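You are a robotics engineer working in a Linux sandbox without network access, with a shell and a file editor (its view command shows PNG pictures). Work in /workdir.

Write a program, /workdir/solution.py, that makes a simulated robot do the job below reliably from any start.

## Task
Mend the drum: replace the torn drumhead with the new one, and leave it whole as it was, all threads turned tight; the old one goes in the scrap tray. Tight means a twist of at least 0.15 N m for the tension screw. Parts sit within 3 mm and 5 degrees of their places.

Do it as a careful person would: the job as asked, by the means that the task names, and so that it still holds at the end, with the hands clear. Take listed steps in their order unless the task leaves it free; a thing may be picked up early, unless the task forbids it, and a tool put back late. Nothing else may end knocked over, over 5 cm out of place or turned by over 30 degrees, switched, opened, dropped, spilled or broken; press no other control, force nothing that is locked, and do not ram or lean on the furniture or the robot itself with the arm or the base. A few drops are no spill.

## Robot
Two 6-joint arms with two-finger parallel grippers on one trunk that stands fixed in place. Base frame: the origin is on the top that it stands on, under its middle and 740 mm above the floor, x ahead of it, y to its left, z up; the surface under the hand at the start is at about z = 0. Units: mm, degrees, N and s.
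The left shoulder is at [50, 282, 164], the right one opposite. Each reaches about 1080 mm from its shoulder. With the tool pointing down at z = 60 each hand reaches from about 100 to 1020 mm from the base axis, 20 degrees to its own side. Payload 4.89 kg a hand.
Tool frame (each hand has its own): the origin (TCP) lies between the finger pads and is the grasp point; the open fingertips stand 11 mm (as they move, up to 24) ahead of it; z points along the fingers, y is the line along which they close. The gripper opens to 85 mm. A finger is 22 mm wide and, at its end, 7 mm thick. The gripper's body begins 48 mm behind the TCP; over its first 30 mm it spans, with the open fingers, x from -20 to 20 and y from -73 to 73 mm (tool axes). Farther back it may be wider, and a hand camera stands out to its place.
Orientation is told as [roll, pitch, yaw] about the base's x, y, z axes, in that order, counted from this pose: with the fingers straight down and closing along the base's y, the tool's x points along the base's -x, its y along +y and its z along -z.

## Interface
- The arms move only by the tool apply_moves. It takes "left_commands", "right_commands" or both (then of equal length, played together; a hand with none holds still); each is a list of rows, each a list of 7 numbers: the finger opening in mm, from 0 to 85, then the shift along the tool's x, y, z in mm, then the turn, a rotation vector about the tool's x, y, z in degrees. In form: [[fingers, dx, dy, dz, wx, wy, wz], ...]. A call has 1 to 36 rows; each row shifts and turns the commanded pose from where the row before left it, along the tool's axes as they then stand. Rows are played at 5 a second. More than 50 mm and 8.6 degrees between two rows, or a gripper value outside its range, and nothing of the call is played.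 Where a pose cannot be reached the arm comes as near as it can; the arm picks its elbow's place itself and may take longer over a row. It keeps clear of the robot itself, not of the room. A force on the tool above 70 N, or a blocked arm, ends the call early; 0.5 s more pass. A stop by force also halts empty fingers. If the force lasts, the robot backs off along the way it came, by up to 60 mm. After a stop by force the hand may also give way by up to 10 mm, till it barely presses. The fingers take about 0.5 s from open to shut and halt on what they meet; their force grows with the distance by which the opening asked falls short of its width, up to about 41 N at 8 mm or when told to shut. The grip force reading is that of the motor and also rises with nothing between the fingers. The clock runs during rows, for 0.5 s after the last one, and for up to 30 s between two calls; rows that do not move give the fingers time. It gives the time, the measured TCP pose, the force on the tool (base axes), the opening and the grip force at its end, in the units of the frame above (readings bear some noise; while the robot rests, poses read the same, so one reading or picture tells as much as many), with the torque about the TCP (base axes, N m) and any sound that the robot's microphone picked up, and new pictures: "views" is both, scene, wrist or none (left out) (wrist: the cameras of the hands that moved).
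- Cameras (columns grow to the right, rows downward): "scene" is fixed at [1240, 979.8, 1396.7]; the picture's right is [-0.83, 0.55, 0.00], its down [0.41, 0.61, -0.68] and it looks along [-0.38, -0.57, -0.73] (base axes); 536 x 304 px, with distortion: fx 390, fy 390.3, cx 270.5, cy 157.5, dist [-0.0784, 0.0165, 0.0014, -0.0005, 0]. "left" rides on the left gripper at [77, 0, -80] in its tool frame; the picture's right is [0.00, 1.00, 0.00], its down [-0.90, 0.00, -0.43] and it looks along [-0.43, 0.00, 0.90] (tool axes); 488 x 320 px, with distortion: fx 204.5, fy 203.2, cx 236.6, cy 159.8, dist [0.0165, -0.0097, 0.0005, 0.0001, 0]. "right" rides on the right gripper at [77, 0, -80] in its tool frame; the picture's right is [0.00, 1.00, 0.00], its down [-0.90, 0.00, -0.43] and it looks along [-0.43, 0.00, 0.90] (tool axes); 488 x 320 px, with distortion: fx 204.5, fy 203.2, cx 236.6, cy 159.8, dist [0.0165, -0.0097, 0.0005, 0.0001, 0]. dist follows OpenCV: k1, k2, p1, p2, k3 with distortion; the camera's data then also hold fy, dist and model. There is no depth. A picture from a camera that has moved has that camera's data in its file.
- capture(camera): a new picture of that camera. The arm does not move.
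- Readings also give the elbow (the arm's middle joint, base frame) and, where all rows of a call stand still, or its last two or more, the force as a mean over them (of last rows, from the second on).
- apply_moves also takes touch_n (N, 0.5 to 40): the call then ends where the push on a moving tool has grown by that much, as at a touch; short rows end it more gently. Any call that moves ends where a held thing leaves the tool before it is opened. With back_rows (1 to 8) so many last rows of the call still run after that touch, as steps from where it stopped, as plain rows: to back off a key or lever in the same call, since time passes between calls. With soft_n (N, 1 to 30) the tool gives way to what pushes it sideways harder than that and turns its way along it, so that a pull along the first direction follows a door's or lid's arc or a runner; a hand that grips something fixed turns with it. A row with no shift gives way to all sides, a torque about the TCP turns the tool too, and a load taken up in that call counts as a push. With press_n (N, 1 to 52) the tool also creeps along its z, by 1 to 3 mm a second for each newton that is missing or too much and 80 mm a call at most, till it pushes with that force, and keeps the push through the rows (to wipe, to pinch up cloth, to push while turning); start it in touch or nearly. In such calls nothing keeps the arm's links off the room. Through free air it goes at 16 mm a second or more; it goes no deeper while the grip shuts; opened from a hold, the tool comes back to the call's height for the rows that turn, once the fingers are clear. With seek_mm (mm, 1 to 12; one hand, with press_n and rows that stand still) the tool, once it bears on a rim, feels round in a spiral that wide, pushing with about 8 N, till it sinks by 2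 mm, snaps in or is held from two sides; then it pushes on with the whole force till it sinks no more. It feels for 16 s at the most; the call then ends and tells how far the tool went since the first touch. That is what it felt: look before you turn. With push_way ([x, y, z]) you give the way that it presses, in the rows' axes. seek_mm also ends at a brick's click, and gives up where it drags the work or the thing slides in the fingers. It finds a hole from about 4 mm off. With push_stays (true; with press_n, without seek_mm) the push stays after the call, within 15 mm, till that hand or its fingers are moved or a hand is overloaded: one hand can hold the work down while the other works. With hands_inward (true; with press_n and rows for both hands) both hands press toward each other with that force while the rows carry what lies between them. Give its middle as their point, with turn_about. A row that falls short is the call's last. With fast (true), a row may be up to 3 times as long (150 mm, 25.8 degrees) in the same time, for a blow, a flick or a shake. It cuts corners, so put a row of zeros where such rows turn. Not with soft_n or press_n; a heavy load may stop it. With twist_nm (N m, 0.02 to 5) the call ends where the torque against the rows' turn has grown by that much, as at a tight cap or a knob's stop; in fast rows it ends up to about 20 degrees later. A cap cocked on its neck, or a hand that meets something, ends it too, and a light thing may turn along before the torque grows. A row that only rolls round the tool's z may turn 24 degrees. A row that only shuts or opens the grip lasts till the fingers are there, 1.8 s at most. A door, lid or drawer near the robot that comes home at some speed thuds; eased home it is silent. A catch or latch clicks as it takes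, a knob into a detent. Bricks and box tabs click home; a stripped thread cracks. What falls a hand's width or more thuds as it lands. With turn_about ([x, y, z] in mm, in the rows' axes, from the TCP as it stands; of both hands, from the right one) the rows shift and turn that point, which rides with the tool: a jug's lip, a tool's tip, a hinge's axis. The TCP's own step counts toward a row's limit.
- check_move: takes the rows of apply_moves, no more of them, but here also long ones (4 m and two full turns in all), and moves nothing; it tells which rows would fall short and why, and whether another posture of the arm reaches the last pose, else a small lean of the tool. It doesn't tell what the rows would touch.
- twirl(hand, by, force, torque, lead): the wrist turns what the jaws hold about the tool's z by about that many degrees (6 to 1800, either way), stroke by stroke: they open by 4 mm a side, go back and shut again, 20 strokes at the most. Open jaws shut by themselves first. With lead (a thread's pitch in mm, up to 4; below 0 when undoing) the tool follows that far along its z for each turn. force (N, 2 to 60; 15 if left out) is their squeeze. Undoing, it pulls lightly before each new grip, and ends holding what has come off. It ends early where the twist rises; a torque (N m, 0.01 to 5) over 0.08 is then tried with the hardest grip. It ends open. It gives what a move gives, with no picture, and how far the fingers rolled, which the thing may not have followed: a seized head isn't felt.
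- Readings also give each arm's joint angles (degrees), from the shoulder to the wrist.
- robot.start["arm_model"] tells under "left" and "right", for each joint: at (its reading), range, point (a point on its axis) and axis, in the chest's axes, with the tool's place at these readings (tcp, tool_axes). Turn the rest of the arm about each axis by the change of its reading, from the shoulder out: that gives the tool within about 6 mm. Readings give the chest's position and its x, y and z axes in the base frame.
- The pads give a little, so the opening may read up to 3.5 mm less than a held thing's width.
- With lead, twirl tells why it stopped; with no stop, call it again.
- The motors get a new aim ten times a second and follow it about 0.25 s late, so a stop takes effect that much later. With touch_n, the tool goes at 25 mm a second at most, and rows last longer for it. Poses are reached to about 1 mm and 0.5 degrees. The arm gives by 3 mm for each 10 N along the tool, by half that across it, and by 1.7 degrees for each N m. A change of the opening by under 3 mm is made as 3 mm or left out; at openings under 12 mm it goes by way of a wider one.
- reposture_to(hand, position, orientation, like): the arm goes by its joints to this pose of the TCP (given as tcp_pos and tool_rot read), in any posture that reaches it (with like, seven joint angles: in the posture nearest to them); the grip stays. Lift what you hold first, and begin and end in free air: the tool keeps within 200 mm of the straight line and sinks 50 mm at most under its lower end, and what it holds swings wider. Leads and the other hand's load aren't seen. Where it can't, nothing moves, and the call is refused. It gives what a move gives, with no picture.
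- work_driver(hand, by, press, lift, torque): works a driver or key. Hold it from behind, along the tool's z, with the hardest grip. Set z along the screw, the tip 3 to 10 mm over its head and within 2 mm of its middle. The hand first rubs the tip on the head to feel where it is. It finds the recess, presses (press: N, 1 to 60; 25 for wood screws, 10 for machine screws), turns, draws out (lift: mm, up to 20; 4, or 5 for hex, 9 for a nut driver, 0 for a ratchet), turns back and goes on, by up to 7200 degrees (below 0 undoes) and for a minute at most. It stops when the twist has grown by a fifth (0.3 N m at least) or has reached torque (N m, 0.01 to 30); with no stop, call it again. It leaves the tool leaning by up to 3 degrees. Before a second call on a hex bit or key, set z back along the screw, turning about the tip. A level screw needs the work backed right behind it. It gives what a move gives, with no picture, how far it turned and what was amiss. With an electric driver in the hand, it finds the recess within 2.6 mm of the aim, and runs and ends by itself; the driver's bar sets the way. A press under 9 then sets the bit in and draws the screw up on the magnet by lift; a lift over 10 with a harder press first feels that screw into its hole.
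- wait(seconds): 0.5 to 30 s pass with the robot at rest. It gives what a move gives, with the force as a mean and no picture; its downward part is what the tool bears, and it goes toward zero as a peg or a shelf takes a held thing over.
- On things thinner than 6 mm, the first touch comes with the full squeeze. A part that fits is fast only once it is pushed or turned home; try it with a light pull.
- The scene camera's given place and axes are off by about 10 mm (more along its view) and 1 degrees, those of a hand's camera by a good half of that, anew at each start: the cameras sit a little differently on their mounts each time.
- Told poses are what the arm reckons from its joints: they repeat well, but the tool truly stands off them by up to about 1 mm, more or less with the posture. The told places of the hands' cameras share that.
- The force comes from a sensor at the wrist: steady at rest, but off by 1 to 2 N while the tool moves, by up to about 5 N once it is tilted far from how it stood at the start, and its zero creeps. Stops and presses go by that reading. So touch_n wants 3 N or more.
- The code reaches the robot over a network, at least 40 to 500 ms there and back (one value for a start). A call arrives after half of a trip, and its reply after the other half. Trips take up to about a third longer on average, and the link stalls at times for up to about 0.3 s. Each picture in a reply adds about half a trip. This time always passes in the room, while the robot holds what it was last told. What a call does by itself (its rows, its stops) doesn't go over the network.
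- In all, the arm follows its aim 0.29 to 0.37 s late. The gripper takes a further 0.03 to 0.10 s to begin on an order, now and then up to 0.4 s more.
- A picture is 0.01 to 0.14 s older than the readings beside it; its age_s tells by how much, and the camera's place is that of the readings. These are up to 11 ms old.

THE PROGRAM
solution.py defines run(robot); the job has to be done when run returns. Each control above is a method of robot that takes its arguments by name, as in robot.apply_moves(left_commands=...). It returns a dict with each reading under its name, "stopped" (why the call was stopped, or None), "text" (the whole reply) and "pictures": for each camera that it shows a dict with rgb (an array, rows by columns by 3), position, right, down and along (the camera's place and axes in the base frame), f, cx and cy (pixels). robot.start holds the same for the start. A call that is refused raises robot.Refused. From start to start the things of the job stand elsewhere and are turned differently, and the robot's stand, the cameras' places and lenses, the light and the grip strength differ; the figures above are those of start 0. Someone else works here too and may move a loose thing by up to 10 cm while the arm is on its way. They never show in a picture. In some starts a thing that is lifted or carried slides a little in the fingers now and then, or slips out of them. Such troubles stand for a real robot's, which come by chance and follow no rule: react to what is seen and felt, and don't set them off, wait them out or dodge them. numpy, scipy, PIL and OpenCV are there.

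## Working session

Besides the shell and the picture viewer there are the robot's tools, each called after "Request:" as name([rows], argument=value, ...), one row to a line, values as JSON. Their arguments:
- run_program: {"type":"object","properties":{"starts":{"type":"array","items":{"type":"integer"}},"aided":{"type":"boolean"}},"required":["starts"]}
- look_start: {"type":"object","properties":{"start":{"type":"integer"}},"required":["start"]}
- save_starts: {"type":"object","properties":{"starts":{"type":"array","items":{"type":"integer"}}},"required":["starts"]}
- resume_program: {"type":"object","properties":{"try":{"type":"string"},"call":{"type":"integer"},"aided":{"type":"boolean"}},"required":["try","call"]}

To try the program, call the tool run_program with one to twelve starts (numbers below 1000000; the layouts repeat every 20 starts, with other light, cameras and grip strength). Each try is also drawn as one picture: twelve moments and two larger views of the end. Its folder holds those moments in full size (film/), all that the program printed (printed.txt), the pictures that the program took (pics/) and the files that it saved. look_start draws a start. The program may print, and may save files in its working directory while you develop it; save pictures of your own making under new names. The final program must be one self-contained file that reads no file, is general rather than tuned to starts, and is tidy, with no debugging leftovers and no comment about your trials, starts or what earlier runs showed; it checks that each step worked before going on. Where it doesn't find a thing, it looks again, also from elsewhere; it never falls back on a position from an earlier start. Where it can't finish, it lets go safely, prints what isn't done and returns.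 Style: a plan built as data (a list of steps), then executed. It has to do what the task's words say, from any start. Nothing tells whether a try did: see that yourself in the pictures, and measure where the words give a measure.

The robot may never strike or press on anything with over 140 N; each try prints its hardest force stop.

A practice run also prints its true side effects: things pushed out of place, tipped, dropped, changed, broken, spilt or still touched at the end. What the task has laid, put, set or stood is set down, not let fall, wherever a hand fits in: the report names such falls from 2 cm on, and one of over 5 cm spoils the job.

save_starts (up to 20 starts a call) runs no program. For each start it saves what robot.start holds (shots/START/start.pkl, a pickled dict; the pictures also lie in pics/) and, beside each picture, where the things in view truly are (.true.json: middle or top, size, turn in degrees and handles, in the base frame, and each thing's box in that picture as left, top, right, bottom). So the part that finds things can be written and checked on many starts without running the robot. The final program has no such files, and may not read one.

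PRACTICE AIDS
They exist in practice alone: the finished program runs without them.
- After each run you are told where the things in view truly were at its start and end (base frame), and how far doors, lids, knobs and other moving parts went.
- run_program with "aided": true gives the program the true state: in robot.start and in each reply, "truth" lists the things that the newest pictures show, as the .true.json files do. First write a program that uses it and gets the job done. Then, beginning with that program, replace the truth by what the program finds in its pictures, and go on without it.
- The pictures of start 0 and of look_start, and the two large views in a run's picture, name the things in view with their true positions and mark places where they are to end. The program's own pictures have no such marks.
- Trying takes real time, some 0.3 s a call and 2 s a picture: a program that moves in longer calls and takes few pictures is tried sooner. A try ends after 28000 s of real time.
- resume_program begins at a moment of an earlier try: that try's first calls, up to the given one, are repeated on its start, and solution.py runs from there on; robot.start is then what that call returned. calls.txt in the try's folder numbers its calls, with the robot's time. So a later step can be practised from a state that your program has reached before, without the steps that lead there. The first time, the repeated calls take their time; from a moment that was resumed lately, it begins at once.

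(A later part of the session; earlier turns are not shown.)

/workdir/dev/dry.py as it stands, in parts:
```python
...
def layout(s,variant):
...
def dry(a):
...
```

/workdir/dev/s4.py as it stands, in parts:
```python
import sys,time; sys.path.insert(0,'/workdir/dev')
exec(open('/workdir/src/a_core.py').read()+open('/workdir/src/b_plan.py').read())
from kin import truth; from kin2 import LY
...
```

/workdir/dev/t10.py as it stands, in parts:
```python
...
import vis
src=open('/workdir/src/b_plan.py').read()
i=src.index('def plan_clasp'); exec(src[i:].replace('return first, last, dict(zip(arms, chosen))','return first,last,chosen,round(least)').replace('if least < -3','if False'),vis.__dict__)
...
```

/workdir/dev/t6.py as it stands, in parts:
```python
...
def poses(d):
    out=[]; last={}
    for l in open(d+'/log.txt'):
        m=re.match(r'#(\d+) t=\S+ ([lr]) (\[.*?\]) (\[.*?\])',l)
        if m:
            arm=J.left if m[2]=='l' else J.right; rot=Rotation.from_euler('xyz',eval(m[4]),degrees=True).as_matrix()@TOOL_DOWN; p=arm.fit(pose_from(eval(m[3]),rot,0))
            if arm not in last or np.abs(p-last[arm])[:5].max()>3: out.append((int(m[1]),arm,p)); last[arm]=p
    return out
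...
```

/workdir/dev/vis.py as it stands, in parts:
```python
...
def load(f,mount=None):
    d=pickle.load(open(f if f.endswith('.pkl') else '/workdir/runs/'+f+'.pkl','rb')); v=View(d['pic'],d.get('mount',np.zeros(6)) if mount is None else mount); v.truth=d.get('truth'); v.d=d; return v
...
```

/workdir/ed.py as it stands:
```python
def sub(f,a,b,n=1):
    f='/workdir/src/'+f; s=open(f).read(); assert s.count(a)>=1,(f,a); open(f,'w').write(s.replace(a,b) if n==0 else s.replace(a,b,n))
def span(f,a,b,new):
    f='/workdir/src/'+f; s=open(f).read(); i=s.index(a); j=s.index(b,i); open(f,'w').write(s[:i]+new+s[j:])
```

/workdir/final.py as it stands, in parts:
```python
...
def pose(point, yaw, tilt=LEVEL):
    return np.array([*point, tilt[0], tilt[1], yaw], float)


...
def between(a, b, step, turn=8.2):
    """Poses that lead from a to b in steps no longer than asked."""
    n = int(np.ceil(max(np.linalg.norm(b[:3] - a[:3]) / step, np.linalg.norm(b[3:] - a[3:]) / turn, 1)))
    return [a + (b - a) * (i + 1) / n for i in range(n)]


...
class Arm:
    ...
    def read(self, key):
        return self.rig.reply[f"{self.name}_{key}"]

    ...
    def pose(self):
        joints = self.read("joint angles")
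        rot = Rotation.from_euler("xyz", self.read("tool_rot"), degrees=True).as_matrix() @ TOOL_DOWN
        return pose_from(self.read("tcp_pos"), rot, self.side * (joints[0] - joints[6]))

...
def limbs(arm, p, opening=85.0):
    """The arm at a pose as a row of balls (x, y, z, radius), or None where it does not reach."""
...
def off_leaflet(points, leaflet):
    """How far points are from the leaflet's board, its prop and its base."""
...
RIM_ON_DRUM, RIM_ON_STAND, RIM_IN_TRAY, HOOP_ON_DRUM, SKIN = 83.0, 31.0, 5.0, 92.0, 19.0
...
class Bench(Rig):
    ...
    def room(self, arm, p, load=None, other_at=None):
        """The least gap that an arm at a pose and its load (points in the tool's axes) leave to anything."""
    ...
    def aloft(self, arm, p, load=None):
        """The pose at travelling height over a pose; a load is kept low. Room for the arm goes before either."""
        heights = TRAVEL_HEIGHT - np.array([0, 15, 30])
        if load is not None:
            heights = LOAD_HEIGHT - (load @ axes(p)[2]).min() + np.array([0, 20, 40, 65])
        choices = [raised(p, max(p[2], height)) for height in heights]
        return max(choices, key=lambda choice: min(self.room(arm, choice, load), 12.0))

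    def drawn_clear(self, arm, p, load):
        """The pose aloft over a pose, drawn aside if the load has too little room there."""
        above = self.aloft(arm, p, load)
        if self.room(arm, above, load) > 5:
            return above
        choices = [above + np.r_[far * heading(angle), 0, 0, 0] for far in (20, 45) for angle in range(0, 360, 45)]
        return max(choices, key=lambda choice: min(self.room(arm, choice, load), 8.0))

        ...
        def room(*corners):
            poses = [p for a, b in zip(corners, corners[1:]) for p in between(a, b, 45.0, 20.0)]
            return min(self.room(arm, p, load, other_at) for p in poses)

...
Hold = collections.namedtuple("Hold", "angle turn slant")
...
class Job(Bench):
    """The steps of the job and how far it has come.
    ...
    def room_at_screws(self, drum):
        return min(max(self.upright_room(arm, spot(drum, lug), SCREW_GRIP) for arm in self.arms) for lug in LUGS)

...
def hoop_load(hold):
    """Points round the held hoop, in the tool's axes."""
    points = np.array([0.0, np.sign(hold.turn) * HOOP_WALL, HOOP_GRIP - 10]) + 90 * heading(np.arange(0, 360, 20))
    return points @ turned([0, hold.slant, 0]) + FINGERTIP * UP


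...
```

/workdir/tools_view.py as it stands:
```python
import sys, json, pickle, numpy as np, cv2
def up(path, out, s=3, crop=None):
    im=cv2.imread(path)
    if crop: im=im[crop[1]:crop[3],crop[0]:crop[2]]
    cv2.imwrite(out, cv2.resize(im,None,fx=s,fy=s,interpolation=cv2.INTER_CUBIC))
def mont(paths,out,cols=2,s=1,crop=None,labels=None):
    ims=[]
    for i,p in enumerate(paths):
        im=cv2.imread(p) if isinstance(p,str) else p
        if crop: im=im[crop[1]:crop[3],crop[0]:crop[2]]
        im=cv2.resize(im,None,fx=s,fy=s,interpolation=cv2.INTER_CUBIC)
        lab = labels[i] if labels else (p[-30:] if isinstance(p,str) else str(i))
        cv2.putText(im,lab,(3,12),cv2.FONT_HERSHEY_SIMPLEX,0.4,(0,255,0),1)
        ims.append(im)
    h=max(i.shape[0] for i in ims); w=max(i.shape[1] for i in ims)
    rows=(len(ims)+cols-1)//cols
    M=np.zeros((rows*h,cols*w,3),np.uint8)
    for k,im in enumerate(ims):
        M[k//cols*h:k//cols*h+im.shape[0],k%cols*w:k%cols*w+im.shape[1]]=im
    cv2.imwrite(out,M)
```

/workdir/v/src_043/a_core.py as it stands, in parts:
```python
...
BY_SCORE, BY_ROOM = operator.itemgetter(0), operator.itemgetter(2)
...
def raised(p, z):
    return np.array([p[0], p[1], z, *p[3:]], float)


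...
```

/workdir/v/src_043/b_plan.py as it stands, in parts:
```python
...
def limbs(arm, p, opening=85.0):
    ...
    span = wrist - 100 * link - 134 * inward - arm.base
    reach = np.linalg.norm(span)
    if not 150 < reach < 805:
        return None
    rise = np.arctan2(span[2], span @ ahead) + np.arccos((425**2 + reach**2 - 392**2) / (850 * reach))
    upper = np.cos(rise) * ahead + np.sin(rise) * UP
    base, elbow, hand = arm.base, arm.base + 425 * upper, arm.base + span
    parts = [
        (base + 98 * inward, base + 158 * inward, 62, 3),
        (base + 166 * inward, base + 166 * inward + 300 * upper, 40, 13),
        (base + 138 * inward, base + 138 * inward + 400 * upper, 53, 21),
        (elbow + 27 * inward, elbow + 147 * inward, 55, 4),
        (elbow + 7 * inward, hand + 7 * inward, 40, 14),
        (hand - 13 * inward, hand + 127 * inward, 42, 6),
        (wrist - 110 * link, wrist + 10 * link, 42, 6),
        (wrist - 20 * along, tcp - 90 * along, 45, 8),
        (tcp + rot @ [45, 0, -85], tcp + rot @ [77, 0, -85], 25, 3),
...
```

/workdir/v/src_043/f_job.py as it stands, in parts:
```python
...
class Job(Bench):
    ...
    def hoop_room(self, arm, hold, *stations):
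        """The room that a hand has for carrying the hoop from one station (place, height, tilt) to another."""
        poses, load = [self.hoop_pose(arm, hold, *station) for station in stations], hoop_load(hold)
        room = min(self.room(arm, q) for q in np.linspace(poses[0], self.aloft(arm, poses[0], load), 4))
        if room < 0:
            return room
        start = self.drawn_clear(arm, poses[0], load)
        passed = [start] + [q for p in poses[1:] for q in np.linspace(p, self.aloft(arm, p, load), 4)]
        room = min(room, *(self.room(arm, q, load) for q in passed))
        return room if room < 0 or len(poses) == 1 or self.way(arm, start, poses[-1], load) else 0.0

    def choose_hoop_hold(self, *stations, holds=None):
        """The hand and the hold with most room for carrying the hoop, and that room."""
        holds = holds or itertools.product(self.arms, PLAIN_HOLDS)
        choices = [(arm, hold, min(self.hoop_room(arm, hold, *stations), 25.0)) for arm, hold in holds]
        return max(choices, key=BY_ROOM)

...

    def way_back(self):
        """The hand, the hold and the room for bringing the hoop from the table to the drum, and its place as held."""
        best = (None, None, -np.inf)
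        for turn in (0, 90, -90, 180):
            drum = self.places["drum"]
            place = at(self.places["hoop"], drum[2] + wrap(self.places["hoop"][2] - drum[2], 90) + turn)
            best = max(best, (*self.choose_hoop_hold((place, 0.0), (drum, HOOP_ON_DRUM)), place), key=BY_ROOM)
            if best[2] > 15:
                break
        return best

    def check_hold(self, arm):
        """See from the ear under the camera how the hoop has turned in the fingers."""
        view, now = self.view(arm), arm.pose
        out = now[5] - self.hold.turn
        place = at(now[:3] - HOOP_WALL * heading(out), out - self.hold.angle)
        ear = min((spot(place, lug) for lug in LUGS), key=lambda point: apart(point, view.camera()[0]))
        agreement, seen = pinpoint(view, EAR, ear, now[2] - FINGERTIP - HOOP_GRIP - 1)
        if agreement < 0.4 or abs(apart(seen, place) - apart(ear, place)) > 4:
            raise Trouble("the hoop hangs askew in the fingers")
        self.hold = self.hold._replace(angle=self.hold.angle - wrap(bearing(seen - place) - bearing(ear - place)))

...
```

```bash
cd /workdir && cat > /tmp/t.py <<'E'
exec(open('/workdir/dev/vis.py').read())
def show(J,arm,poses):
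    for q in poses:
        b=limbs(arm,q); g=off_leaflet(b[:,:3],J.places['leaflet'])-b[:,3]; i=g.argmin(); print(q.round(0),round(J.room(arm,q)),round(g[i]),i,b[i].round(0))
v=load('043_start208/v0273r'); w=load('043_start208/v0275r')
J=Job(Rb); J.__dict__.update(v.d['state']); arm=J.right
way=J.way(arm,v.d['aim'],w.d['aim']); print(np.round(way))
show(J,arm,[way[0]]+[q for a,b in zip(way,way[1:]) for q in between(a,b,25,10)])
v=load('043_start209/v0264r'); w=load('043_start209/v0276r')
J=Job(Rb); J.__dict__.update(v.d['state']); arm=J.right
P=[v.d['aim'],pose([496,51,229],-105),pose([496,51,127],-105),pose([496,51,163],-105)]
show(J,arm,P)
load_=hoop_load(Hold(135,90,0))
way=J.way(arm,P[-1],pose([308,-394,35],-149.5),load_); print(np.round(way))
qs=[q for a,b in zip(way,way[1:]) for q in between(a,b,25,10)]
show(J,arm,qs); print([round(J.room(arm,q,load_)) for q in qs])
show(J,arm,[pose([308,-394,z],-149.5) for z in (100,35,229)]+between(pose([308,-394,229],-149.5),w.d['aim'],25,20))
E
PYTHONPATH=$PYTHONPATH:dev python /tmp/t.py
```

```text
[[ 618. -146.  268.   -0.   -0.   -0.]
 [ 440. -355.  230.    0.   -0.   90.]]
[ 618. -146.  268.   -0.   -0.   -0.] 40 40 23 [  66. -277.  298.   53.]
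[ 603. -163.  265.   -0.   -0.    7.] 43 43 22 [  58. -279.  281.   53.]
[ 589. -181.  262.   -0.   -0.   15.] 46 46 22 [  56. -280.  282.   53.]
[ 574. -198.  259.   -0.   -0.   22.] 48 48 22 [  54. -281.  283.   53.]
[ 559. -215.  256.   -0.   -0.   30.] 49 49 22 [  52. -282.  283.   53.]
[ 544. -233.  252.   -0.   -0.   37.] 50 50 21 [  50. -282.  264.   53.]
[ 529. -250.  249.   -0.   -0.   45.] 50 50 21 [  50. -282.  264.   53.]
[ 514. -268.  246.   -0.   -0.   52.] 47 47 1 [  55. -292.  164.   62.]
[ 500. -285.  243.   -0.   -0.   60.] 41 41 2 [  60. -262.  164.   62.]
[ 485. -303.  240.    0.   -0.   67.] 35 35 2 [  66. -262.  164.   62.]
[ 470. -320.  237.    0.   -0.   75.] 28 28 2 [  73. -263.  164.   62.]
[ 455. -337.  234.    0.   -0.   82.] 21 21 2 [  81. -263.  164.   62.]
[ 440. -355.  230.    0.   -0.   90.] 13 13 2 [  89. -265.  164.   62.]
[599.  11. 284.  -0.  -0. -43.] 45 45 24 [  58. -265.  308.   53.]
[ 496.   51.  229.    0.    0. -105.] 79 79 24 [  26. -275.  314.   53.]
[ 496.   51.  127.    0.    0. -105.] 60 66 24 [  36. -268.  309.   53.]
[ 496.   51.  163.    0.    0. -105.] 71 71 24 [  32. -271.  311.   53.]
[[ 496.   51.  164.    0.    0. -105.]
 [ 308. -394.  164.    0.    0. -150.]]
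[ 487.   29.  164.    0.    0. -107.] 76 76 24 [  28. -275.  314.   53.]
[ 477.    6.  164.    0.    0. -109.] 80 80 23 [  20. -281.  298.   53.]
[ 468.  -16.  164.    0.    0. -112.] 84 84 23 [  18. -284.  300.   53.]
[ 458.  -38.  164.    0.    0. -114.] 87 87 23 [  16. -286.  301.   53.]
[ 449.  -60.  164.    0.    0. -116.] 89 89 22 [  11. -290.  283.   53.]
[ 440.  -82.  164.    0.    0. -118.] 91 91 22 [   9. -291.  283.   53.]
[ 430. -105.  164.    0.    0. -121.] 92 92 21 [   7. -292.  264.   53.]
[ 421. -127.  164.    0.    0. -123.] 92 92 21 [   7. -292.  264.   53.]
[ 411. -149.  164.    0.    0. -125.] 92 92 21 [   7. -292.  264.   53.]
[ 402. -172.  164.    0.    0. -127.] 91 91 20 [  10. -291.  244.   53.]
[ 393. -194.  164.    0.    0. -129.] 89 89 20 [  12. -290.  243.   53.]
[ 383. -216.  164.    0.    0. -132.] 86 86 20 [  15. -288.  242.   53.]
[ 374. -238.  164.    0.    0. -134.] 81 81 2 [  37. -264.  164.   62.]
[ 364. -260.  164.    0.    0. -136.] 73 73 2 [  47. -263.  164.   62.]
[ 355. -283.  164.    0.    0. -138.] 63 63 2 [  58. -262.  164.   62.]
[ 346. -305.  164.    0.    0. -141.] 52 52 2 [  71. -262.  164.   62.]
[ 336. -327.  164.    0.    0. -143.] 41 41 2 [  84. -264.  164.   62.]
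[ 327. -350.  164.    0.    0. -145.] 30 30 2 [  99. -267.  164.   62.]
[ 317. -372.  164.    0.    0. -147.] 19 19 2 [ 114. -272.  164.   62.]
[ 308. -394.  164.    0.    0. -150.] 10 10 2 [ 131. -279.  164.   62.]
[76, 80, 84, 87, 89, 91, 92, 92, 92, 91, 89, 86, 81, 73, 63, 52, 41, 30, 19, 10]
[ 308. -394.  100.    0.    0. -150.] 10 10 2 [ 131. -279.  164.   62.]
[ 308. -394.   35.    0.    0. -150.] 6 6 7 [  99. -254.  256.   40.]
[ 308. -394.  229.    0.    0. -150.] 10 10 2 [ 131. -279.  164.   62.]
[ 312. -395.  229.    0.    0. -131.] 10 10 2 [ 130. -278.  164.   62.]
[ 317. -397.  229.    0.    0. -112.] 10 10 2 [ 130. -278.  164.   62.]
[ 321. -398.  229.    0.    0.  -93.] 10 10 2 [ 129. -278.  164.   62.]
[ 326. -400.  229.    0.    0.  -74.] 11 11 2 [ 129. -278.  164.   62.]
[ 330. -401.  229.    0.    0.  -56.] 11 11 2 [ 128. -278.  164.   62.]
[ 335. -402.  229.    0.    0.  -37.] 11 11 2 [ 128. -277.  164.   62.]
[ 339. -404.  229.    0.    0.  -18.] 11 11 2 [ 127. -277.  164.   62.]
[ 344. -405.  230.    0.    0.    1.] 11 11 2 [ 127. -277.  164.   62.]
[ 348. -406.  230.    0.    0.   19.] 12 12 2 [ 127. -277.  164.   62.]
[ 353. -408.  230.    0.    0.   38.] 12 12 2 [ 126. -277.  164.   62.]
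[ 357. -409.  230.    0.    0.   57.] 12 12 2 [ 126. -276.  164.   62.]
[ 362. -411.  230.    0.    0.   76.] 12 12 2 [ 126. -276.  164.   62.]
```

```bash
cd /workdir && cat dev/dry.py; cat dev/kin2.py | head -40
```

```text
"""dry.py [n variants] [layouts..]: the whole plan with ideal seeing and feeling"""
import vis,sys,types,traceback
from vis import *
G=vis.__dict__
def layout(s,variant):
    rng=np.random.default_rng(1000*s+variant); P={n:tp(s,n) for n in TN}; P['leaflet']=np.array(LEAF[s],float)
    if variant:
        for n in TN: P[n]+=rng.normal(0,1.5,3)*[1,1,.3]
    if variant>1:
        for _ in range(200):
            n=rng.choice(list(TN)); q=P[n]+rng.uniform(30,100)*heading(rng.uniform(0,360))+[0,0,rng.uniform(-15,15)]
            g=gaps_on_table(q,P); g.pop(n); r={'drum':104,'new head':112,'tray':125,'stand':70}[n]
            if min(g.values())>r+8: P[n]=q; P['moved']=n; break
    return P
class FV:
    def __init__(s,arm): s.p=arm.aim[:3]+axes(arm.aim)@[77,0,-80]; s.picture={'position':s.p}; s.mount=np.zeros(6)
    def camera(s): return s.p,None
def dry(a):
    s,variant=a; P=layout(s,variant); moved=P.pop('moved',''); log=[]; worst={}
    class R: start=Rb.start; Refused=KeyError
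    J=Job(R); Arm_pose=Arm.pose; Arm.pose=property(lambda s:s.aim.copy()); step=['']; stats={'n':0}
    def play(self,paths,grips=None,**o):
        n=max(map(len,paths.values())); stats['n']+=1
        for arm,g in (grips or {}).items():
            if g is not None: arm.grip,arm.least_opening,arm.load=g,0,None
        for i in range(n):
            for arm,ps in paths.items(): arm.aim=np.array(ps[min(i,len(ps)-1)])
            if 'leaflet' in J.places and (i%3==0 or i==n-1):
                B={arm:limbs(arm,arm.aim) for arm in J.arms}
                for arm in paths:
                    r=J.room(arm,arm.aim,arm.load,J.other(arm).aim)
                    if r<worst.get(step[0],(4,))[0]: worst[step[0]]=(round(r),arm.name,np.round(arm.aim).tolist())
        return True
    Rig.play=play; Bench.view=lambda self,arm:FV(arm)
    def find(self,arm,name,shape,yaw=None):
        if name in P and name!='drum': self.places[name]=P[name].copy()
        G['search']=lambda v,sh,near,*a:(1,1,self.places[name].copy()); r=_find(self,arm,name,shape,yaw); G['search']=lambda v,sh,near,*a:(1,1,near); return r
    Bench.find=find
    def survey(self):
        self.together({arm: pose([540, -arm.side * 220, 420], 0) for arm in self.arms}); self.places.update({k:v.copy() for k,v in P.items()})
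        G['search']=lambda v,sh,near,*a:(1,1,near)
        for arm in (self.right,self.left): self.tune_camera(arm,[])
    G.update(refine=lambda v,sh,p,*a,**k:(np.array(p,float),0,(0,0)),match=lambda *a:(1,1),pinpoint=lambda v,sh,n,*a:(1,at(n,0)),clutter=lambda *a:0,calibrate=lambda *a:0,screw_in_hole=lambda v,hole,*a:apart(hole,J.hole(J.hole_of[cur[0]]))<1)
    cur=[0]
    Arm.opening=property(lambda s:24 if 'screw' in step[0] else 4.8); Job.squeeze=lambda *a:8; Job.holds_fast=lambda *a:'put in' in step[0]
    tw=itertools.count(); Arm.twist=property(lambda s:0.2*next(tw)); Job.lower_hoop=lambda self,arm,z:(arm.go(raised(arm.aim,z+35.5)),0)[1]
    def turn(self,arm,k,by,*a,**o): arm.roll(arm.aim[5]+by); self.tops[k]+=3*by/360; return False
    Job.turn=turn; Job.try_thread=lambda *a:True
    res='ok'
    for name,action,*args in PLAN:
        step[0]=name; cur[0]=args[0] if args else 0
        try: (survey if action is Job.survey else action)(J,*args)
        except Trouble as e:
            tb=traceback.extract_tb(e.__traceback__); res=f'FAIL {name}: {e} '+'>'.join(t.name for t in tb[1:])
            t=e.__traceback__
            while t.tb_next: t=t.tb_next
            loc=t.tb_frame.f_locals; res+=' '+str({k:np.round(loc[k]).tolist() for k in('start','end','point') if k in loc}); break
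    Arm.pose=Arm_pose
    return f"{s}.{variant} {moved} {res} {'shift %d'%apart(J.drum_stood,J.drum_goal) if hasattr(J,'drum_goal') else ''} hoop {np.round(J.places.get('hoop',[0,0])[:2]).tolist()} {worst or ''}"
_find=Bench.find
_sd=Job.slide_drum
def sd(self,goal):
    self.__dict__.setdefault('drum_goal',goal); _sd(self,goal)
Job.slide_drum=sd
LX={0:(200,0),1:(201,1),2:(200,0),3:(203,0),4:(198,2),5:(199,1),6:(200,-1),7:(198,-1),8:(205,0),9:(197,-1),10:(200,0),11:(199,-1),12:(197,-1),13:(200,0),14:(197,2),15:(200,0),16:(199,0),17:(207,0),18:(197,-1),19:(199,0)}
LEAF={s:(LX[s][0],LY[s],LX[s][1]) for s in range(20)}
if __name__=='__main__':
    vs=eval(sys.argv[1]); ls=list(map(int,sys.argv[2:])) or range(20)
    with ProcessPoolExecutor(2,max_tasks_per_child=None) as ex:
        for r in ex.map(dry,[(s,v) for v in vs for s in ls]): print(r,flush=True)
import numpy as np, json, pickle
from scipy.spatial.transform import Rotation as Rot
from kin import truth
UP=np.array([0,0,1.]); R0=np.diag([-1.,1.,-1.])
def dirv(a): return np.array([np.cos(np.radians(a)),np.sin(np.radians(a)),0])
def rot(axis,a): return Rot.from_rotvec(np.array(axis,float)*a,degrees=True).as_matrix()
def down(yaw): return rot(UP,yaw)@R0
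def limbs(side,p,R):
    """capsules (a,b,r) of an arm; side +1 right, -1 left"""
    base=np.array([60,-420*side,164.]); tz=R[:,2]; wc=p-242*tz
    d=wc-base; r=np.hypot(*d[:2])
    if r<180: return None
    az=np.degrees(np.arctan2(d[1],d[0])-side*np.arcsin(134/r))
    u=dirv(az); n=side*dirv(az+90)
    a5=side*np.cross(tz,n); a5/=np.linalg.norm(a5)
    w=wc-100*a5-134*n-base; L=np.linalg.norm(w)
    if L>805: return None
    el=np.arctan2(w[2],w@u)+np.arccos((425**2+L*L-392**2)/(2*425*L))
    k=np.cos(el)*u+np.sin(el)*UP; e=base+425*k; w=base+w
    caps=[(base+38*n,base+140*n,60),(base+138*n,base+138*n+400*k,53),(e+27*n,e+147*n,55),(e+7*n,w+7*n,40),(w-13*n,w+127*n,42),
          (wc-110*a5,wc+10*a5,42),(wc-20*tz,p-90*tz,45),(p+R@[30,0,-85],p+R@[77,0,-85],25),(p+R@[0,-30,-65],p+R@[0,30,-65],22)]
    return caps,az,L
def pts(caps,step=20):
    P=[];r=[]
    for a,b,q in caps:
        n=int(np.linalg.norm(b-a)/step)+2; P.append(a+np.linspace(0,1,n)[:,None]*(b-a)); r+= [q]*n
    return np.vstack(P),np.array(r)
def plate_dist(P,o,e1,e2,h1,h2):
    d=P-o; a=np.clip(d@e1,-h1,h1); b=np.clip(d@e2,-h2,h2)
    return np.linalg.norm(d-a[:,None]*e1-b[:,None]*e2,axis=1)
def leaf_dist(P,c,yaw=90):
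    u=dirv(yaw-90); v=dirv(yaw); c=np.array([c[0],c[1],0]); out=[]
    for x0,hw in((96,210),(-96,170)):
        a=c+x0*u; b=c-45*u+265*UP; L=np.linalg.norm(b-a)
        out.append(plate_dist(P,(a+b)/2,v,(b-a)/L,hw,L/2))
    return np.min(out,axis=0)
def drum_dist(P,c,rad=109,top=127):
    return np.hypot(np.maximum(np.linalg.norm(P[:,:2]-c[:2],axis=1)-rad,0),np.maximum(P[:,2]-top,0))
LY={0:-75,1:-77,2:-75,3:-60,4:-86,5:8,6:-60,7:-111,8:-152,9:-29,10:-25,11:-60,12:-98,13:-75,14:-88,15:-75,16:-82,17:-88,18:-43,19:-65}
def pair(c,z,phi,tl,tr,ll=0,lr=0):
```

```bash
cd /workdir && cat > /tmp/e.py <<'E'
from ed import *
sub('f_job.py','''        start = self.drawn_clear(arm, poses[0], load)
        passed = [start] + [q for p in poses[1:] for q in np.linspace(p, self.aloft(arm, p, load), 4)]
        room = min(room, *(self.room(arm, q, load) for q in passed))
''','''        start = self.drawn_clear(arm, poses[0], load)
        passed = [start] + [q for p in poses[1:] for q in np.linspace(p, self.aloft(arm, p, load), 4)]
        straight_up = min(self.room(arm, q, load) for q in np.linspace(poses[0], raised(poses[0], start[2]), 4))
        room = min(room, max(straight_up, 6.5), *(self.room(arm, q, load) for q in passed))
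''')
span('f_job.py','    def way_back(self):','    def check_hold(self, arm):','''    def way_back(self):
        """The hand, the hold and the room for bringing the hoop back to the drum, and its place as held.

        The hoop goes back as it was, or turned by whole ears where there is no room for that.
        """
        best = (None, None, -np.inf)
        for turn in (0, 90, -90, 180):
            place = self.places["hoop"] + [0, 0, turn]
            way = self.choose_hoop_hold((place, 0.0), (self.places["drum"], HOOP_ON_DRUM))
            best = max(best, (*way, place), key=BY_ROOM)
            if best[2] > 7:
                break
        return best

''')
sub('a_core.py' if 'base + 158 * inward' in open('/workdir/src/a_core.py').read() else 'b_plan.py','base + 158 * inward, 62, 3','base + 168 * inward, 62, 3')
E
python /tmp/e.py; grep -n -A16 'def way_back' src/f_job.py | tail -6; cd dev; (timeout 570 python dry.py '[0]' | cut -c1-330)
```

```text
771-                break
772-        return best
773-
774-    def check_hold(self, arm):
775-        """See from the ear under the camera how the hoop has turned in the fingers."""
776-        view, now = self.view(arm), arm.pose
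0.0  ok  hoop [576.0, -76.0] 
1.0  ok shift 110 hoop [559.0, -130.0] 
2.0  ok shift 19 hoop [584.0, -105.0] 
3.0  ok  hoop [468.0, -37.0] 
4.0  ok  hoop [604.0, -97.0] 
5.0  ok  hoop [557.0, -11.0] 
6.0  ok  hoop [504.0, -89.0] 
7.0  ok shift 30 hoop [611.0, -110.0] 
8.0  ok  hoop [585.0, -147.0] 
9.0  ok  hoop [574.0, 29.0] 
10.0  ok  hoop [581.0, -44.0] 
11.0  ok  hoop [540.0, -55.0] 
12.0  ok  hoop [470.0, -98.0] 
13.0  ok shift 20 hoop [592.0, -99.0] 
14.0  ok  hoop [537.0, -86.0] 
15.0  ok  hoop [498.0, -110.0] 
16.0  ok  hoop [514.0, -63.0] 
17.0  ok  hoop [506.0, -72.0] 
18.0  ok shift 140 hoop [549.0, -101.0] 
19.0  ok shift 29 hoop [579.0, -94.0] 
```

```bash
cd /workdir && for s in 213 218 219; do grep -E 'STEP (bring|take out screw 1|slide|clear)' runs/043_start$s/log.txt | cut -c1-50; done; cat > /tmp/t.py <<'E'
exec(open('/workdir/dev/vis.py').read())
import dry
for s in range(20):
    J=Job(Rb); J.places.update(dry.layout(s,0)); print(s,round(J.room_at_screws(J.places['drum'])),end='; ')
E
cd dev; PYTHONPATH=$PYTHONPATH:. python /tmp/t.py
```

```text
== STEP bring the drum within reach call 24 {'drum
== STEP take out screw 1 call 24 
== STEP slide the drum back call 674 
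== STEP clear the hands call 674 
== STEP bring the drum within reach call 24 {'drum
== STEP take out screw 1 call 35 
== STEP slide the drum back call 696 
== STEP clear the hands call 706 
== STEP bring the drum within reach call 24 {'drum
== STEP take out screw 1 call 34 
== STEP slide the drum back call 712 
== STEP clear the hands call 722 
0 42; 1 -11; 2 9; 3 74; 4 24; 5 35; 6 72; 7 -9; 8 67; 9 46; 10 18; 11 56; 12 72; 13 11; 14 74; 15 64; 16 74; 17 74; 18 -12; 19 6; 
```

```bash
cd /workdir && ./mk.sh src/dev.py && cd dev && (nohup python dry.py '[2,3]' > /tmp/dry23.txt 2>&1 &)
```

```text
(no output)
```

Request:
run_program(starts=[200,201,202,203,204,205,206,207,228,229,235,230], aided=true)

```text
start 200: the program ran to its end; ended at 1770 s after 689 calls; force stops 0; side effects: none; picture: runs/044_start200/film.png
truly, at the start (base frame, mm): small drum middle [576.0, -76.0, 50.0], turned 91.0 degrees; new drumhead middle [446.0, -312.0, 40.0], turned 84.0 degrees; drum hoop middle [576.0, -76.0, 102.0], turned 91.0 degrees; tension screw middle [506.0, -9.0, 94.0], turned 91.0 degrees; tension screw middle [509.0, -145.0, 94.0], turned 91.0 degrees; tension screw middle [645.0, -142.0, 94.0], turned 91.0 degrees; tension screw middle [642.0, -6.0, 94.0], turned 91.0 degrees; torn drumhead middle [576.0, -76.0, 92.0], turned 91.0 degrees; scrap tray top [468.0, 286.0, 5.0], turned 83.0 degrees; scrap tray middle [468.0, 286.0, 14.0], turned 83.0 degrees; screw stand middle [466.0, 64.0, 23.0], turned 81.0 degrees; drumhead stand middle [446.0, -312.0, 24.0], turned 84.0 degrees
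truly, at the end (base frame, mm): small drum middle [578.0, -70.0, 50.0], turned 93.0 degrees; new drumhead middle [579.0, -69.0, 92.0], turned 84.0 degrees; drum hoop middle [579.0, -69.0, 102.0], turned 92.0 degrees; tension screw middle [507.0, -5.0, 94.0], turned 174.0 degrees; tension screw middle [513.0, -141.0, 94.0], turned 154.0 degrees; tension screw middle [649.0, -135.0, 94.0], turned 170.0 degrees; tension screw middle [643.0, 1.0, 94.0], turned 166.0 degrees; torn drumhead middle [467.0, 289.0, 14.0], turned 122.0 degrees; scrap tray top [468.0, 286.0, 5.0], turned 83.0 degrees; drumhead stand middle [446.0, -312.0, 24.0], turned 84.0 degrees; drum leaflet middle [200.0, -75.0, 133.0], turned 90.0 degrees; scrap tray middle [468.0, 286.0, 14.0], turned 83.0 degrees
The drum is mended.
time 1769.3 calls 689 cpu 132

start 201: the program ran to its end; ended at 1699 s after 714 calls; force stops 0; side effects: none; picture: runs/044_start201/film.png
truly, at the start (base frame, mm): small drum middle [614.0, -225.0, 50.0], turned 99.0 degrees; new drumhead middle [410.0, -320.0, 40.0], turned 90.0 degrees; drum hoop middle [614.0, -225.0, 102.0], turned 99.0 degrees; tension screw middle [537.0, -168.0, 94.0], turned 99.0 degrees; tension screw middle [558.0, -302.0, 94.0], turned 99.0 degrees; tension screw middle [692.0, -281.0, 94.0], turned 99.0 degrees; tension screw middle [671.0, -147.0, 94.0], turned 99.0 degrees; torn drumhead middle [614.0, -225.0, 92.0], turned 99.0 degrees; scrap tray top [464.0, 273.0, 5.0], turned 107.0 degrees; drumhead stand middle [410.0, -320.0, 24.0], turned 90.0 degrees; screw stand middle [548.0, 63.0, 23.0], turned 112.0 degrees; scrap tray middle [464.0, 273.0, 14.0], turned 107.0 degrees; drum leaflet middle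 [201.0, -77.0, 133.0], turned 91.0 degrees
truly, at the end (base frame, mm): small drum middle [612.0, -220.0, 50.0], turned 97.0 degrees; new drumhead middle [612.0, -220.0, 92.0], turned 112.0 degrees; drum hoop middle [612.0, -221.0, 102.0], turned 97.0 degrees; tension screw middle [536.0, -162.0, 94.0], turned 163.0 degrees; tension screw middle [553.0, -296.0, 94.0], turned 169.0 degrees; tension screw middle [688.0, -279.0, 94.0], turned 154.0 degrees; tension screw middle [671.0, -144.0, 94.0], turned -177.0 degrees; torn drumhead middle [463.0, 275.0, 14.0], turned 98.0 degrees; scrap tray top [464.0, 273.0, 5.0], turned 107.0 degrees; drumhead stand middle [410.0, -320.0, 24.0], turned 90.0 degrees; drum leaflet middle [201.0, -77.0, 133.0], turned 91.0 degrees; scrap tray middle [464.0, 273.0, 14.0], turned 107.0 degrees
put the hoop back: the hoop hangs askew in the fingers
The drum is mended.
time 1699.0 calls 714 cpu 149

start 202: the program ran to its end; ended at 1761 s after 690 calls; force stops 0; side effects: none; picture: runs/044_start202/film.png
truly, at the start (base frame, mm): small drum middle [589.0, -124.0, 50.0], turned 89.0 degrees; new drumhead middle [412.0, -317.0, 40.0], turned 88.0 degrees; drum hoop middle [589.0, -124.0, 102.0], turned 89.0 degrees; tension screw middle [522.0, -55.0, 94.0], turned 89.0 degrees; tension screw middle [520.0, -191.0, 94.0], turned 89.0 degrees; tension screw middle [656.0, -193.0, 94.0], turned 89.0 degrees; tension screw middle [658.0, -57.0, 94.0], turned 89.0 degrees; torn drumhead middle [589.0, -124.0, 92.0], turned 89.0 degrees; scrap tray top [475.0, 269.0, 5.0], turned 90.0 degrees; drumhead stand middle [412.0, -317.0, 24.0], turned 88.0 degrees; screw stand middle [466.0, 78.0,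 23.0], turned 114.0 degrees; scrap tray middle [475.0, 269.0, 14.0], turned 90.0 degrees; drum leaflet middle [200.0, -75.0, 133.0], turned 90.0 degrees
truly, at the end (base frame, mm): small drum middle [587.0, -119.0, 50.0], turned 87.0 degrees; new drumhead middle [587.0, -120.0, 92.0], turned 94.0 degrees; drum hoop middle [588.0, -120.0, 102.0], turned 87.0 degrees; tension screw middle [523.0, -48.0, 94.0], turned 173.0 degrees; tension screw middle [516.0, -184.0, 94.0], turned 159.0 degrees; tension screw middle [651.0, -191.0, 94.0], turned 171.0 degrees; tension screw middle [658.0, -55.0, 94.0], turned 163.0 degrees; torn drumhead middle [476.0, 272.0, 14.0], turned 90.0 degrees; scrap tray top [475.0, 269.0, 5.0], turned 90.0 degrees; drumhead stand middle [412.0, -317.0, 24.0], turned 88.0 degrees; drum leaflet middle [200.0, -75.0, 133.0], turned 90.0 degrees; scrap tray middle [475.0, 269.0, 14.0], turned 90.0 degrees
The drum is mended.
time 1760.7 calls 690 cpu 131

start 203: the program ran to its end; ended at 1506 s after 685 calls; force stops 0; side effects: none; picture: runs/044_start203/film.png
truly, at the start (base frame, mm): small drum middle [468.0, -37.0, 50.0], turned 86.0 degrees; new drumhead middle [429.0, -341.0, 40.0], turned 72.0 degrees; drum hoop middle [468.0, -37.0, 102.0], turned 86.0 degrees; tension screw middle [405.0, 36.0, 94.0], turned 86.0 degrees; tension screw middle [395.0, -99.0, 94.0], turned 86.0 degrees; tension screw middle [531.0, -109.0, 94.0], turned 86.0 degrees; tension screw middle [541.0, 26.0, 94.0], turned 86.0 degrees; torn drumhead middle [468.0, -37.0, 92.0], turned 86.0 degrees; scrap tray top [448.0, 269.0, 5.0], turned 87.0 degrees; drumhead stand middle [429.0, -341.0, 24.0], turned 72.0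 degrees; screw stand middle [532.0, 112.0, 23.0], turned 86.0 degrees; scrap tray middle [448.0, 269.0, 14.0], turned 87.0 degrees
truly, at the end (base frame, mm): small drum middle [465.0, -33.0, 50.0], turned 83.0 degrees; new drumhead middle [466.0, -33.0, 92.0], turned 78.0 degrees; drum hoop middle [466.0, -33.0, 102.0], turned 83.0 degrees; tension screw middle [406.0, 43.0, 94.0], turned 156.0 degrees; tension screw middle [390.0, -92.0, 94.0], turned 178.0 degrees; tension screw middle [525.0, -108.0, 94.0], turned 170.0 degrees; tension screw middle [541.0, 27.0, 94.0], turned 113.0 degrees; torn drumhead middle [445.0, 272.0, 14.0], turned 85.0 degrees; scrap tray top [448.0, 269.0, 5.0], turned 87.0 degrees; drumhead stand middle [429.0, -341.0, 24.0], turned 72.0 degrees; drum leaflet middle [203.0, -60.0, 133.0], turned 90.0 degrees; scrap tray middle [448.0, 269.0, 14.0], turned 87.0 degrees
The drum is mended.
time 1505.9 calls 685 cpu 122

start 204: the program ran to its end; ended at 1819 s after 681 calls; force stops 0; side effects: none; picture: runs/044_start204/film.png
truly, at the start (base frame, mm): small drum middle [604.0, -97.0, 50.0], turned 76.0 degrees; new drumhead middle [428.0, -323.0, 40.0], turned 100.0 degrees; drum hoop middle [604.0, -97.0, 102.0], turned 76.0 degrees; tension screw middle [556.0, -15.0, 94.0], turned 76.0 degrees; tension screw middle [522.0, -146.0, 94.0], turned 76.0 degrees; tension screw middle [653.0, -180.0, 94.0], turned 76.0 degrees; tension screw middle [687.0, -48.0, 94.0], turned 76.0 degrees; torn drumhead middle [604.0, -97.0, 92.0], turned 76.0 degrees; scrap tray top [450.0, 292.0, 5.0], turned 96.0 degrees; drumhead stand middle [428.0, -323.0, 24.0], turned 100.0 degrees; screw stand middle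 [611.0, 101.0, 23.0], turned 79.0 degrees; scrap tray middle [450.0, 292.0, 14.0], turned 96.0 degrees; drum leaflet middle [198.0, -86.0, 133.0], turned 92.0 degrees
truly, at the end (base frame, mm): small drum middle [604.0, -94.0, 50.0], turned 74.0 degrees; new drumhead middle [604.0, -94.0, 92.0], turned 112.0 degrees; drum hoop middle [605.0, -94.0, 102.0], turned 74.0 degrees; tension screw middle [557.0, -10.0, 94.0], turned 138.0 degrees; tension screw middle [521.0, -141.0, 94.0], turned 160.0 degrees; tension screw middle [651.0, -178.0, 94.0], turned 154.0 degrees; tension screw middle [688.0, -47.0, 94.0], turned 146.0 degrees; torn drumhead middle [449.0, 295.0, 14.0], turned 76.0 degrees; scrap tray top [450.0, 292.0, 5.0], turned 96.0 degrees; drumhead stand middle [428.0, -323.0, 24.0], turned 100.0 degrees; drum leaflet middle [198.0, -86.0, 133.0], turned 92.0 degrees; scrap tray middle [450.0, 292.0, 14.0], turned 96.0 degrees
The drum is mended.
time 1819.1 calls 681 cpu 117

start 205: the program ran to its end; ended at 1641 s after 727 calls; force stops 0; side effects: none; picture: runs/044_start205/film.png
truly, at the start (base frame, mm): small drum middle [557.0, -12.0, 50.0], turned 89.0 degrees; new drumhead middle [444.0, -227.0, 40.0], turned 96.0 degrees; drum hoop middle [557.0, -12.0, 102.0], turned 89.0 degrees; tension screw middle [490.0, 58.0, 94.0], turned 89.0 degrees; tension screw middle [487.0, -78.0, 94.0], turned 89.0 degrees; tension screw middle [623.0, -81.0, 94.0], turned 89.0 degrees; tension screw middle [626.0, 55.0, 94.0], turned 89.0 degrees; torn drumhead middle [557.0, -12.0, 92.0], turned 89.0 degrees; scrap tray top [467.0, 349.0, 5.0], turned 85.0 degrees; drumhead stand middle [444.0, -227.0, 24.0],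 turned 96.0 degrees; scrap tray middle [467.0, 349.0, 14.0], turned 85.0 degrees; screw stand middle [514.0, 155.0, 23.0], turned 88.0 degrees; drum leaflet middle [199.0, 8.0, 133.0], turned 91.0 degrees
truly, at the end (base frame, mm): small drum middle [558.0, -13.0, 50.0], turned 87.0 degrees; new drumhead middle [558.0, -13.0, 92.0], turned 91.0 degrees; drum hoop middle [558.0, -14.0, 102.0], turned 88.0 degrees; tension screw middle [494.0, 58.0, 94.0], turned 157.0 degrees; tension screw middle [487.0, -78.0, 94.0], turned 149.0 degrees; tension screw middle [623.0, -84.0, 94.0], turned 154.0 degrees; tension screw middle [629.0, 51.0, 94.0], turned 176.0 degrees; torn drumhead middle [469.0, 350.0, 14.0], turned 91.0 degrees; scrap tray top [467.0, 349.0, 5.0], turned 85.0 degrees; drumhead stand middle [444.0, -227.0, 24.0], turned 96.0 degrees; scrap tray middle [467.0, 349.0, 14.0], turned 85.0 degrees
put in screw 2: what the right hand held has left its fingers
The drum is mended.
time 1640.5 calls 727 cpu 113

start 206: the program ran to its end; ended at 1811 s after 748 calls; force stops 0; side effects: none; picture: runs/044_start206/film.png
truly, at the start (base frame, mm): small drum middle [504.0, -89.0, 50.0], turned 58.0 degrees; new drumhead middle [433.0, -343.0, 40.0], turned 79.0 degrees; drum hoop middle [504.0, -89.0, 102.0], turned 58.0 degrees; tension screw middle [483.0, 5.0, 94.0], turned 58.0 degrees; tension screw middle [410.0, -110.0, 94.0], turned 58.0 degrees; tension screw middle [525.0, -183.0, 94.0], turned 58.0 degrees; tension screw middle [598.0, -68.0, 94.0], turned 58.0 degrees; torn drumhead middle [504.0, -89.0, 92.0], turned 58.0 degrees; scrap tray top [470.0, 249.0, 5.0], turned 90.0 degrees; scrap tray middle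 [470.0, 249.0, 14.0], turned 90.0 degrees; drumhead stand middle [433.0, -343.0, 24.0], turned 79.0 degrees; screw stand middle [507.0, 86.0, 23.0], turned 102.0 degrees; drum leaflet middle [200.0, -60.0, 133.0], turned 89.0 degrees
truly, at the end (base frame, mm): small drum middle [500.0, -84.0, 50.0], turned 50.0 degrees; new drumhead middle [500.0, -83.0, 92.0], turned 80.0 degrees; drum hoop middle [500.0, -84.0, 102.0], turned 50.0 degrees; tension screw middle [492.0, 12.0, 94.0], turned 139.0 degrees; tension screw middle [405.0, -92.0, 94.0], turned 114.0 degrees; tension screw middle [509.0, -179.0, 94.0], turned 134.0 degrees; tension screw middle [596.0, -75.0, 94.0], turned 101.0 degrees; torn drumhead middle [469.0, 249.0, 14.0], turned 56.0 degrees; scrap tray top [470.0, 249.0, 5.0], turned 90.0 degrees; drumhead stand middle [433.0, -343.0, 24.0], turned 79.0 degrees; drum leaflet middle [201.0, -60.0, 133.0], turned 89.0 degrees; scrap tray middle [470.0, 249.0, 14.0], turned 90.0 degrees
put in screw 3: the screw does not find its thread
The drum is mended.
time 1811.3 calls 748 cpu 129

start 207: the program ran to its end; ended at 1630 s after 747 calls; force stops 0; side effects: none; picture: runs/044_start207/film.png
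truly, at the start (base frame, mm): small drum middle [619.0, -139.0, 50.0], turned 86.0 degrees; new drumhead middle [427.0, -371.0, 40.0], turned 100.0 degrees; drum hoop middle [619.0, -139.0, 102.0], turned 86.0 degrees; tension screw middle [556.0, -67.0, 94.0], turned 86.0 degrees; tension screw middle [547.0, -202.0, 94.0], turned 86.0 degrees; tension screw middle [683.0, -211.0, 94.0], turned 86.0 degrees; tension screw middle [691.0, -75.0, 94.0], turned 86.0 degrees; torn drumhead middle [619.0, -139.0, 92.0], turned 86.0 degrees; scrap tray top [457.0, 230.0, 5.0], turned 96.0 degrees; drumhead stand middle [427.0, -371.0, 24.0], turned 100.0 degrees; scrap tray middle [457.0, 230.0, 14.0], turned 96.0 degrees; screw stand middle [465.0, 14.0, 23.0], turned 107.0 degrees; drum leaflet middle [198.0, -111.0, 133.0], turned 89.0 degrees
truly, at the end (base frame, mm): small drum middle [617.0, -136.0, 50.0], turned 86.0 degrees; new drumhead middle [617.0, -136.0, 92.0], turned 119.0 degrees; drum hoop middle [618.0, -136.0, 102.0], turned 86.0 degrees; tension screw middle [555.0, -63.0, 94.0], turned 167.0 degrees; tension screw middle [544.0, -198.0, 94.0], turned 164.0 degrees; tension screw middle [679.0, -208.0, 94.0], turned 169.0 degrees; tension screw middle [690.0, -73.0, 94.0], turned 170.0 degrees; torn drumhead middle [458.0, 233.0, 14.0], turned 87.0 degrees; scrap tray top [457.0, 230.0, 5.0], turned 96.0 degrees; drum leaflet middle [198.0, -111.0, 133.0], turned 89.0 degrees; drumhead stand middle [427.0, -371.0, 24.0], turned 100.0 degrees; scrap tray middle [457.0, 230.0, 14.0], turned 96.0 degrees
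put the hoop back: the hoop is not between the fingers
The drum is mended.
time 1629.9 calls 747 cpu 162

start 228: the program ran to its end; ended at 1600 s after 699 calls; force stops 0; side effects: none; picture: runs/044_start228/film.png
truly, at the start (base frame, mm): small drum middle [585.0, -147.0, 50.0], turned 133.0 degrees; new drumhead middle [409.0, -390.0, 40.0], turned 88.0 degrees; drum hoop middle [585.0, -147.0, 102.0], turned 133.0 degrees; tension screw middle [489.0, -144.0, 94.0], turned 133.0 degrees; tension screw middle [581.0, -243.0, 94.0], turned 133.0 degrees; tension screw middle [681.0, -151.0, 94.0], turned 133.0 degrees; tension screw middle [588.0, -51.0, 94.0], turned 133.0 degrees; torn drumhead middle [585.0, -147.0, 92.0], turned 133.0 degrees; scrap tray top [457.0, 214.0, 5.0], turned 107.0 degrees; drumhead stand middle [409.0, -390.0, 24.0], turned 88.0 degrees; screw stand middle [560.0, 13.0, 23.0], turned 91.0 degrees; scrap tray middle [457.0, 214.0, 14.0], turned 107.0 degrees; drum leaflet middle [205.0, -152.0, 133.0], turned 90.0 degrees
truly, at the end (base frame, mm): small drum middle [587.0, -146.0, 50.0], turned 132.0 degrees; new drumhead middle [588.0, -146.0, 92.0], turned 108.0 degrees; drum hoop middle [588.0, -146.0, 102.0], turned 131.0 degrees; tension screw middle [492.0, -140.0, 94.0], turned -146.0 degrees; tension screw middle [582.0, -242.0, 94.0], turned -163.0 degrees; tension screw middle [683.0, -151.0, 94.0], turned -165.0 degrees; tension screw middle [593.0, -50.0, 94.0], turned -156.0 degrees; torn drumhead middle [459.0, 217.0, 14.0], turned 133.0 degrees; scrap tray top [457.0, 214.0, 5.0], turned 107.0 degrees; drum leaflet middle [207.0, -153.0, 133.0], turned 91.0 degrees; drumhead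 stand middle [409.0, -390.0, 24.0], turned 88.0 degrees; scrap tray middle [457.0, 214.0, 14.0], turned 107.0 degrees
The drum is mended.
time 1600.2 calls 699 cpu 111

start 229: the program ran to its end; ended at 1791 s after 756 calls; force stops 0; side effects: none; picture: runs/044_start229/film.png
truly, at the start (base frame, mm): small drum middle [574.0, 29.0, 50.0], turned 76.0 degrees; new drumhead middle [445.0, -214.0, 40.0], turned 68.0 degrees; drum hoop middle [574.0, 29.0, 102.0], turned 76.0 degrees; tension screw middle [525.0, 112.0, 94.0], turned 76.0 degrees; tension screw middle [492.0, -20.0, 94.0], turned 76.0 degrees; tension screw middle [623.0, -54.0, 94.0], turned 76.0 degrees; tension screw middle [657.0, 78.0, 94.0], turned 76.0 degrees; torn drumhead middle [574.0, 29.0, 92.0], turned 76.0 degrees; scrap tray top [450.0, 371.0, 5.0], turned 107.0 degrees; drumhead stand middle [445.0, -214.0, 24.0], turned 68.0 degrees; scrap tray middle [450.0, 371.0, 14.0], turned 107.0 degrees; screw stand middle [476.0, 188.0, 23.0], turned 92.0 degrees; drum leaflet middle [197.0, -29.0, 133.0], turned 89.0 degrees
truly, at the end (base frame, mm): small drum middle [575.0, 32.0, 50.0], turned 73.0 degrees; new drumhead middle [576.0, 32.0, 92.0], turned 62.0 degrees; drum hoop middle [575.0, 31.0, 102.0], turned 72.0 degrees; tension screw middle [531.0, 117.0, 94.0], turned 144.0 degrees; tension screw middle [490.0, -13.0, 94.0], turned 145.0 degrees; tension screw middle [620.0, -53.0, 94.0], turned 155.0 degrees; tension screw middle [660.0, 76.0, 94.0], turned 156.0 degrees; torn drumhead middle [450.0, 372.0, 14.0], turned 76.0 degrees; scrap tray top [450.0, 371.0, 5.0], turned 107.0 degrees; drumhead stand middle [445.0, -214.0,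 24.0], turned 68.0 degrees; scrap tray middle [450.0, 371.0, 14.0], turned 107.0 degrees; drum leaflet middle [197.0, -29.0, 133.0], turned 89.0 degrees; screw stand middle [478.0, 188.0, 23.0], turned 92.0 degrees
The drum is mended.
time 1791.1 calls 756 cpu 147

start 235: the program ran to its end; ended at 1652 s after 707 calls; force stops 0; side effects: none; picture: runs/044_start235/film.png
truly, at the start (base frame, mm): small drum middle [498.0, -110.0, 50.0], turned 81.0 degrees; new drumhead middle [442.0, -311.0, 40.0], turned 92.0 degrees; drum hoop middle [498.0, -110.0, 102.0], turned 81.0 degrees; tension screw middle [441.0, -32.0, 94.0], turned 81.0 degrees; tension screw middle [420.0, -167.0, 94.0], turned 81.0 degrees; tension screw middle [554.0, -187.0, 94.0], turned 81.0 degrees; tension screw middle [575.0, -53.0, 94.0], turned 81.0 degrees; torn drumhead middle [498.0, -110.0, 92.0], turned 81.0 degrees; scrap tray top [457.0, 295.0, 5.0], turned 84.0 degrees; drumhead stand middle [442.0, -311.0, 24.0], turned 92.0 degrees; screw stand middle [518.0, 62.0, 23.0], turned 90.0 degrees; scrap tray middle [457.0, 295.0, 14.0], turned 84.0 degrees; drum leaflet middle [200.0, -75.0, 133.0], turned 90.0 degrees
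truly, at the end (base frame, mm): small drum middle [496.0, -112.0, 50.0], turned 82.0 degrees; new drumhead middle [497.0, -112.0, 92.0], turned 130.0 degrees; drum hoop middle [497.0, -111.0, 102.0], turned 82.0 degrees; tension screw middle [438.0, -36.0, 94.0], turned 160.0 degrees; tension screw middle [420.0, -170.0, 94.0], turned 148.0 degrees; tension screw middle [555.0, -188.0, 94.0], turned 166.0 degrees; tension screw middle [573.0, -54.0, 94.0], turned 147.0 degrees; torn drumhead middle [460.0, 297.0, 14.0], turned 82.0 degrees; scrap tray top [457.0, 295.0, 5.0], turned 84.0 degrees; drumhead stand middle [442.0, -311.0, 24.0], turned 92.0 degrees; drum leaflet middle [200.0, -75.0, 133.0], turned 90.0 degrees; scrap tray middle [457.0, 295.0, 14.0], turned 84.0 degrees
The drum is mended.
time 1652.3 calls 707 cpu 156

start 230: the program ran to its end; ended at 1584 s after 702 calls; force stops 0; side effects: none; picture: runs/044_start230/film.png
truly, at the start (base frame, mm): small drum middle [581.0, -45.0, 50.0], turned 101.0 degrees; new drumhead middle [402.0, -285.0, 40.0], turned 90.0 degrees; drum hoop middle [581.0, -45.0, 102.0], turned 101.0 degrees; tension screw middle [501.0, 9.0, 94.0], turned 101.0 degrees; tension screw middle [527.0, -124.0, 94.0], turned 101.0 degrees; tension screw middle [661.0, -98.0, 94.0], turned 101.0 degrees; tension screw middle [634.0, 35.0, 94.0], turned 101.0 degrees; torn drumhead middle [581.0, -45.0, 92.0], turned 101.0 degrees; scrap tray top [463.0, 348.0, 5.0], turned 99.0 degrees; screw stand middle [570.0, 166.0, 23.0], turned 85.0 degrees; scrap tray middle [463.0, 348.0, 14.0], turned 99.0 degrees; drumhead stand middle [402.0, -285.0, 24.0], turned 90.0 degrees
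truly, at the end (base frame, mm): small drum middle [583.0, -46.0, 50.0], turned 99.0 degrees; new drumhead middle [583.0, -47.0, 92.0], turned 89.0 degrees; drum hoop middle [584.0, -46.0, 102.0], turned 99.0 degrees; tension screw middle [506.0, 11.0, 94.0], turned 178.0 degrees; tension screw middle [526.0, -123.0, 94.0], turned 165.0 degrees; tension screw middle [660.0, -103.0, 94.0], turned -172.0 degrees; tension screw middle [640.0, 31.0, 94.0], turned 176.0 degrees; torn drumhead middle [465.0, 350.0, 14.0], turned 100.0 degrees; scrap tray top [463.0, 348.0, 5.0], turned 99.0 degrees; drumhead stand middle [402.0, -285.0, 24.0], turned 90.0 degrees; scrap tray middle [463.0, 348.0, 14.0], turned 99.0 degrees; drum leaflet middle [200.0, -25.0, 133.0], turned 90.0 degrees
The drum is mended.
time 1584.1 calls 702 cpu 167
```

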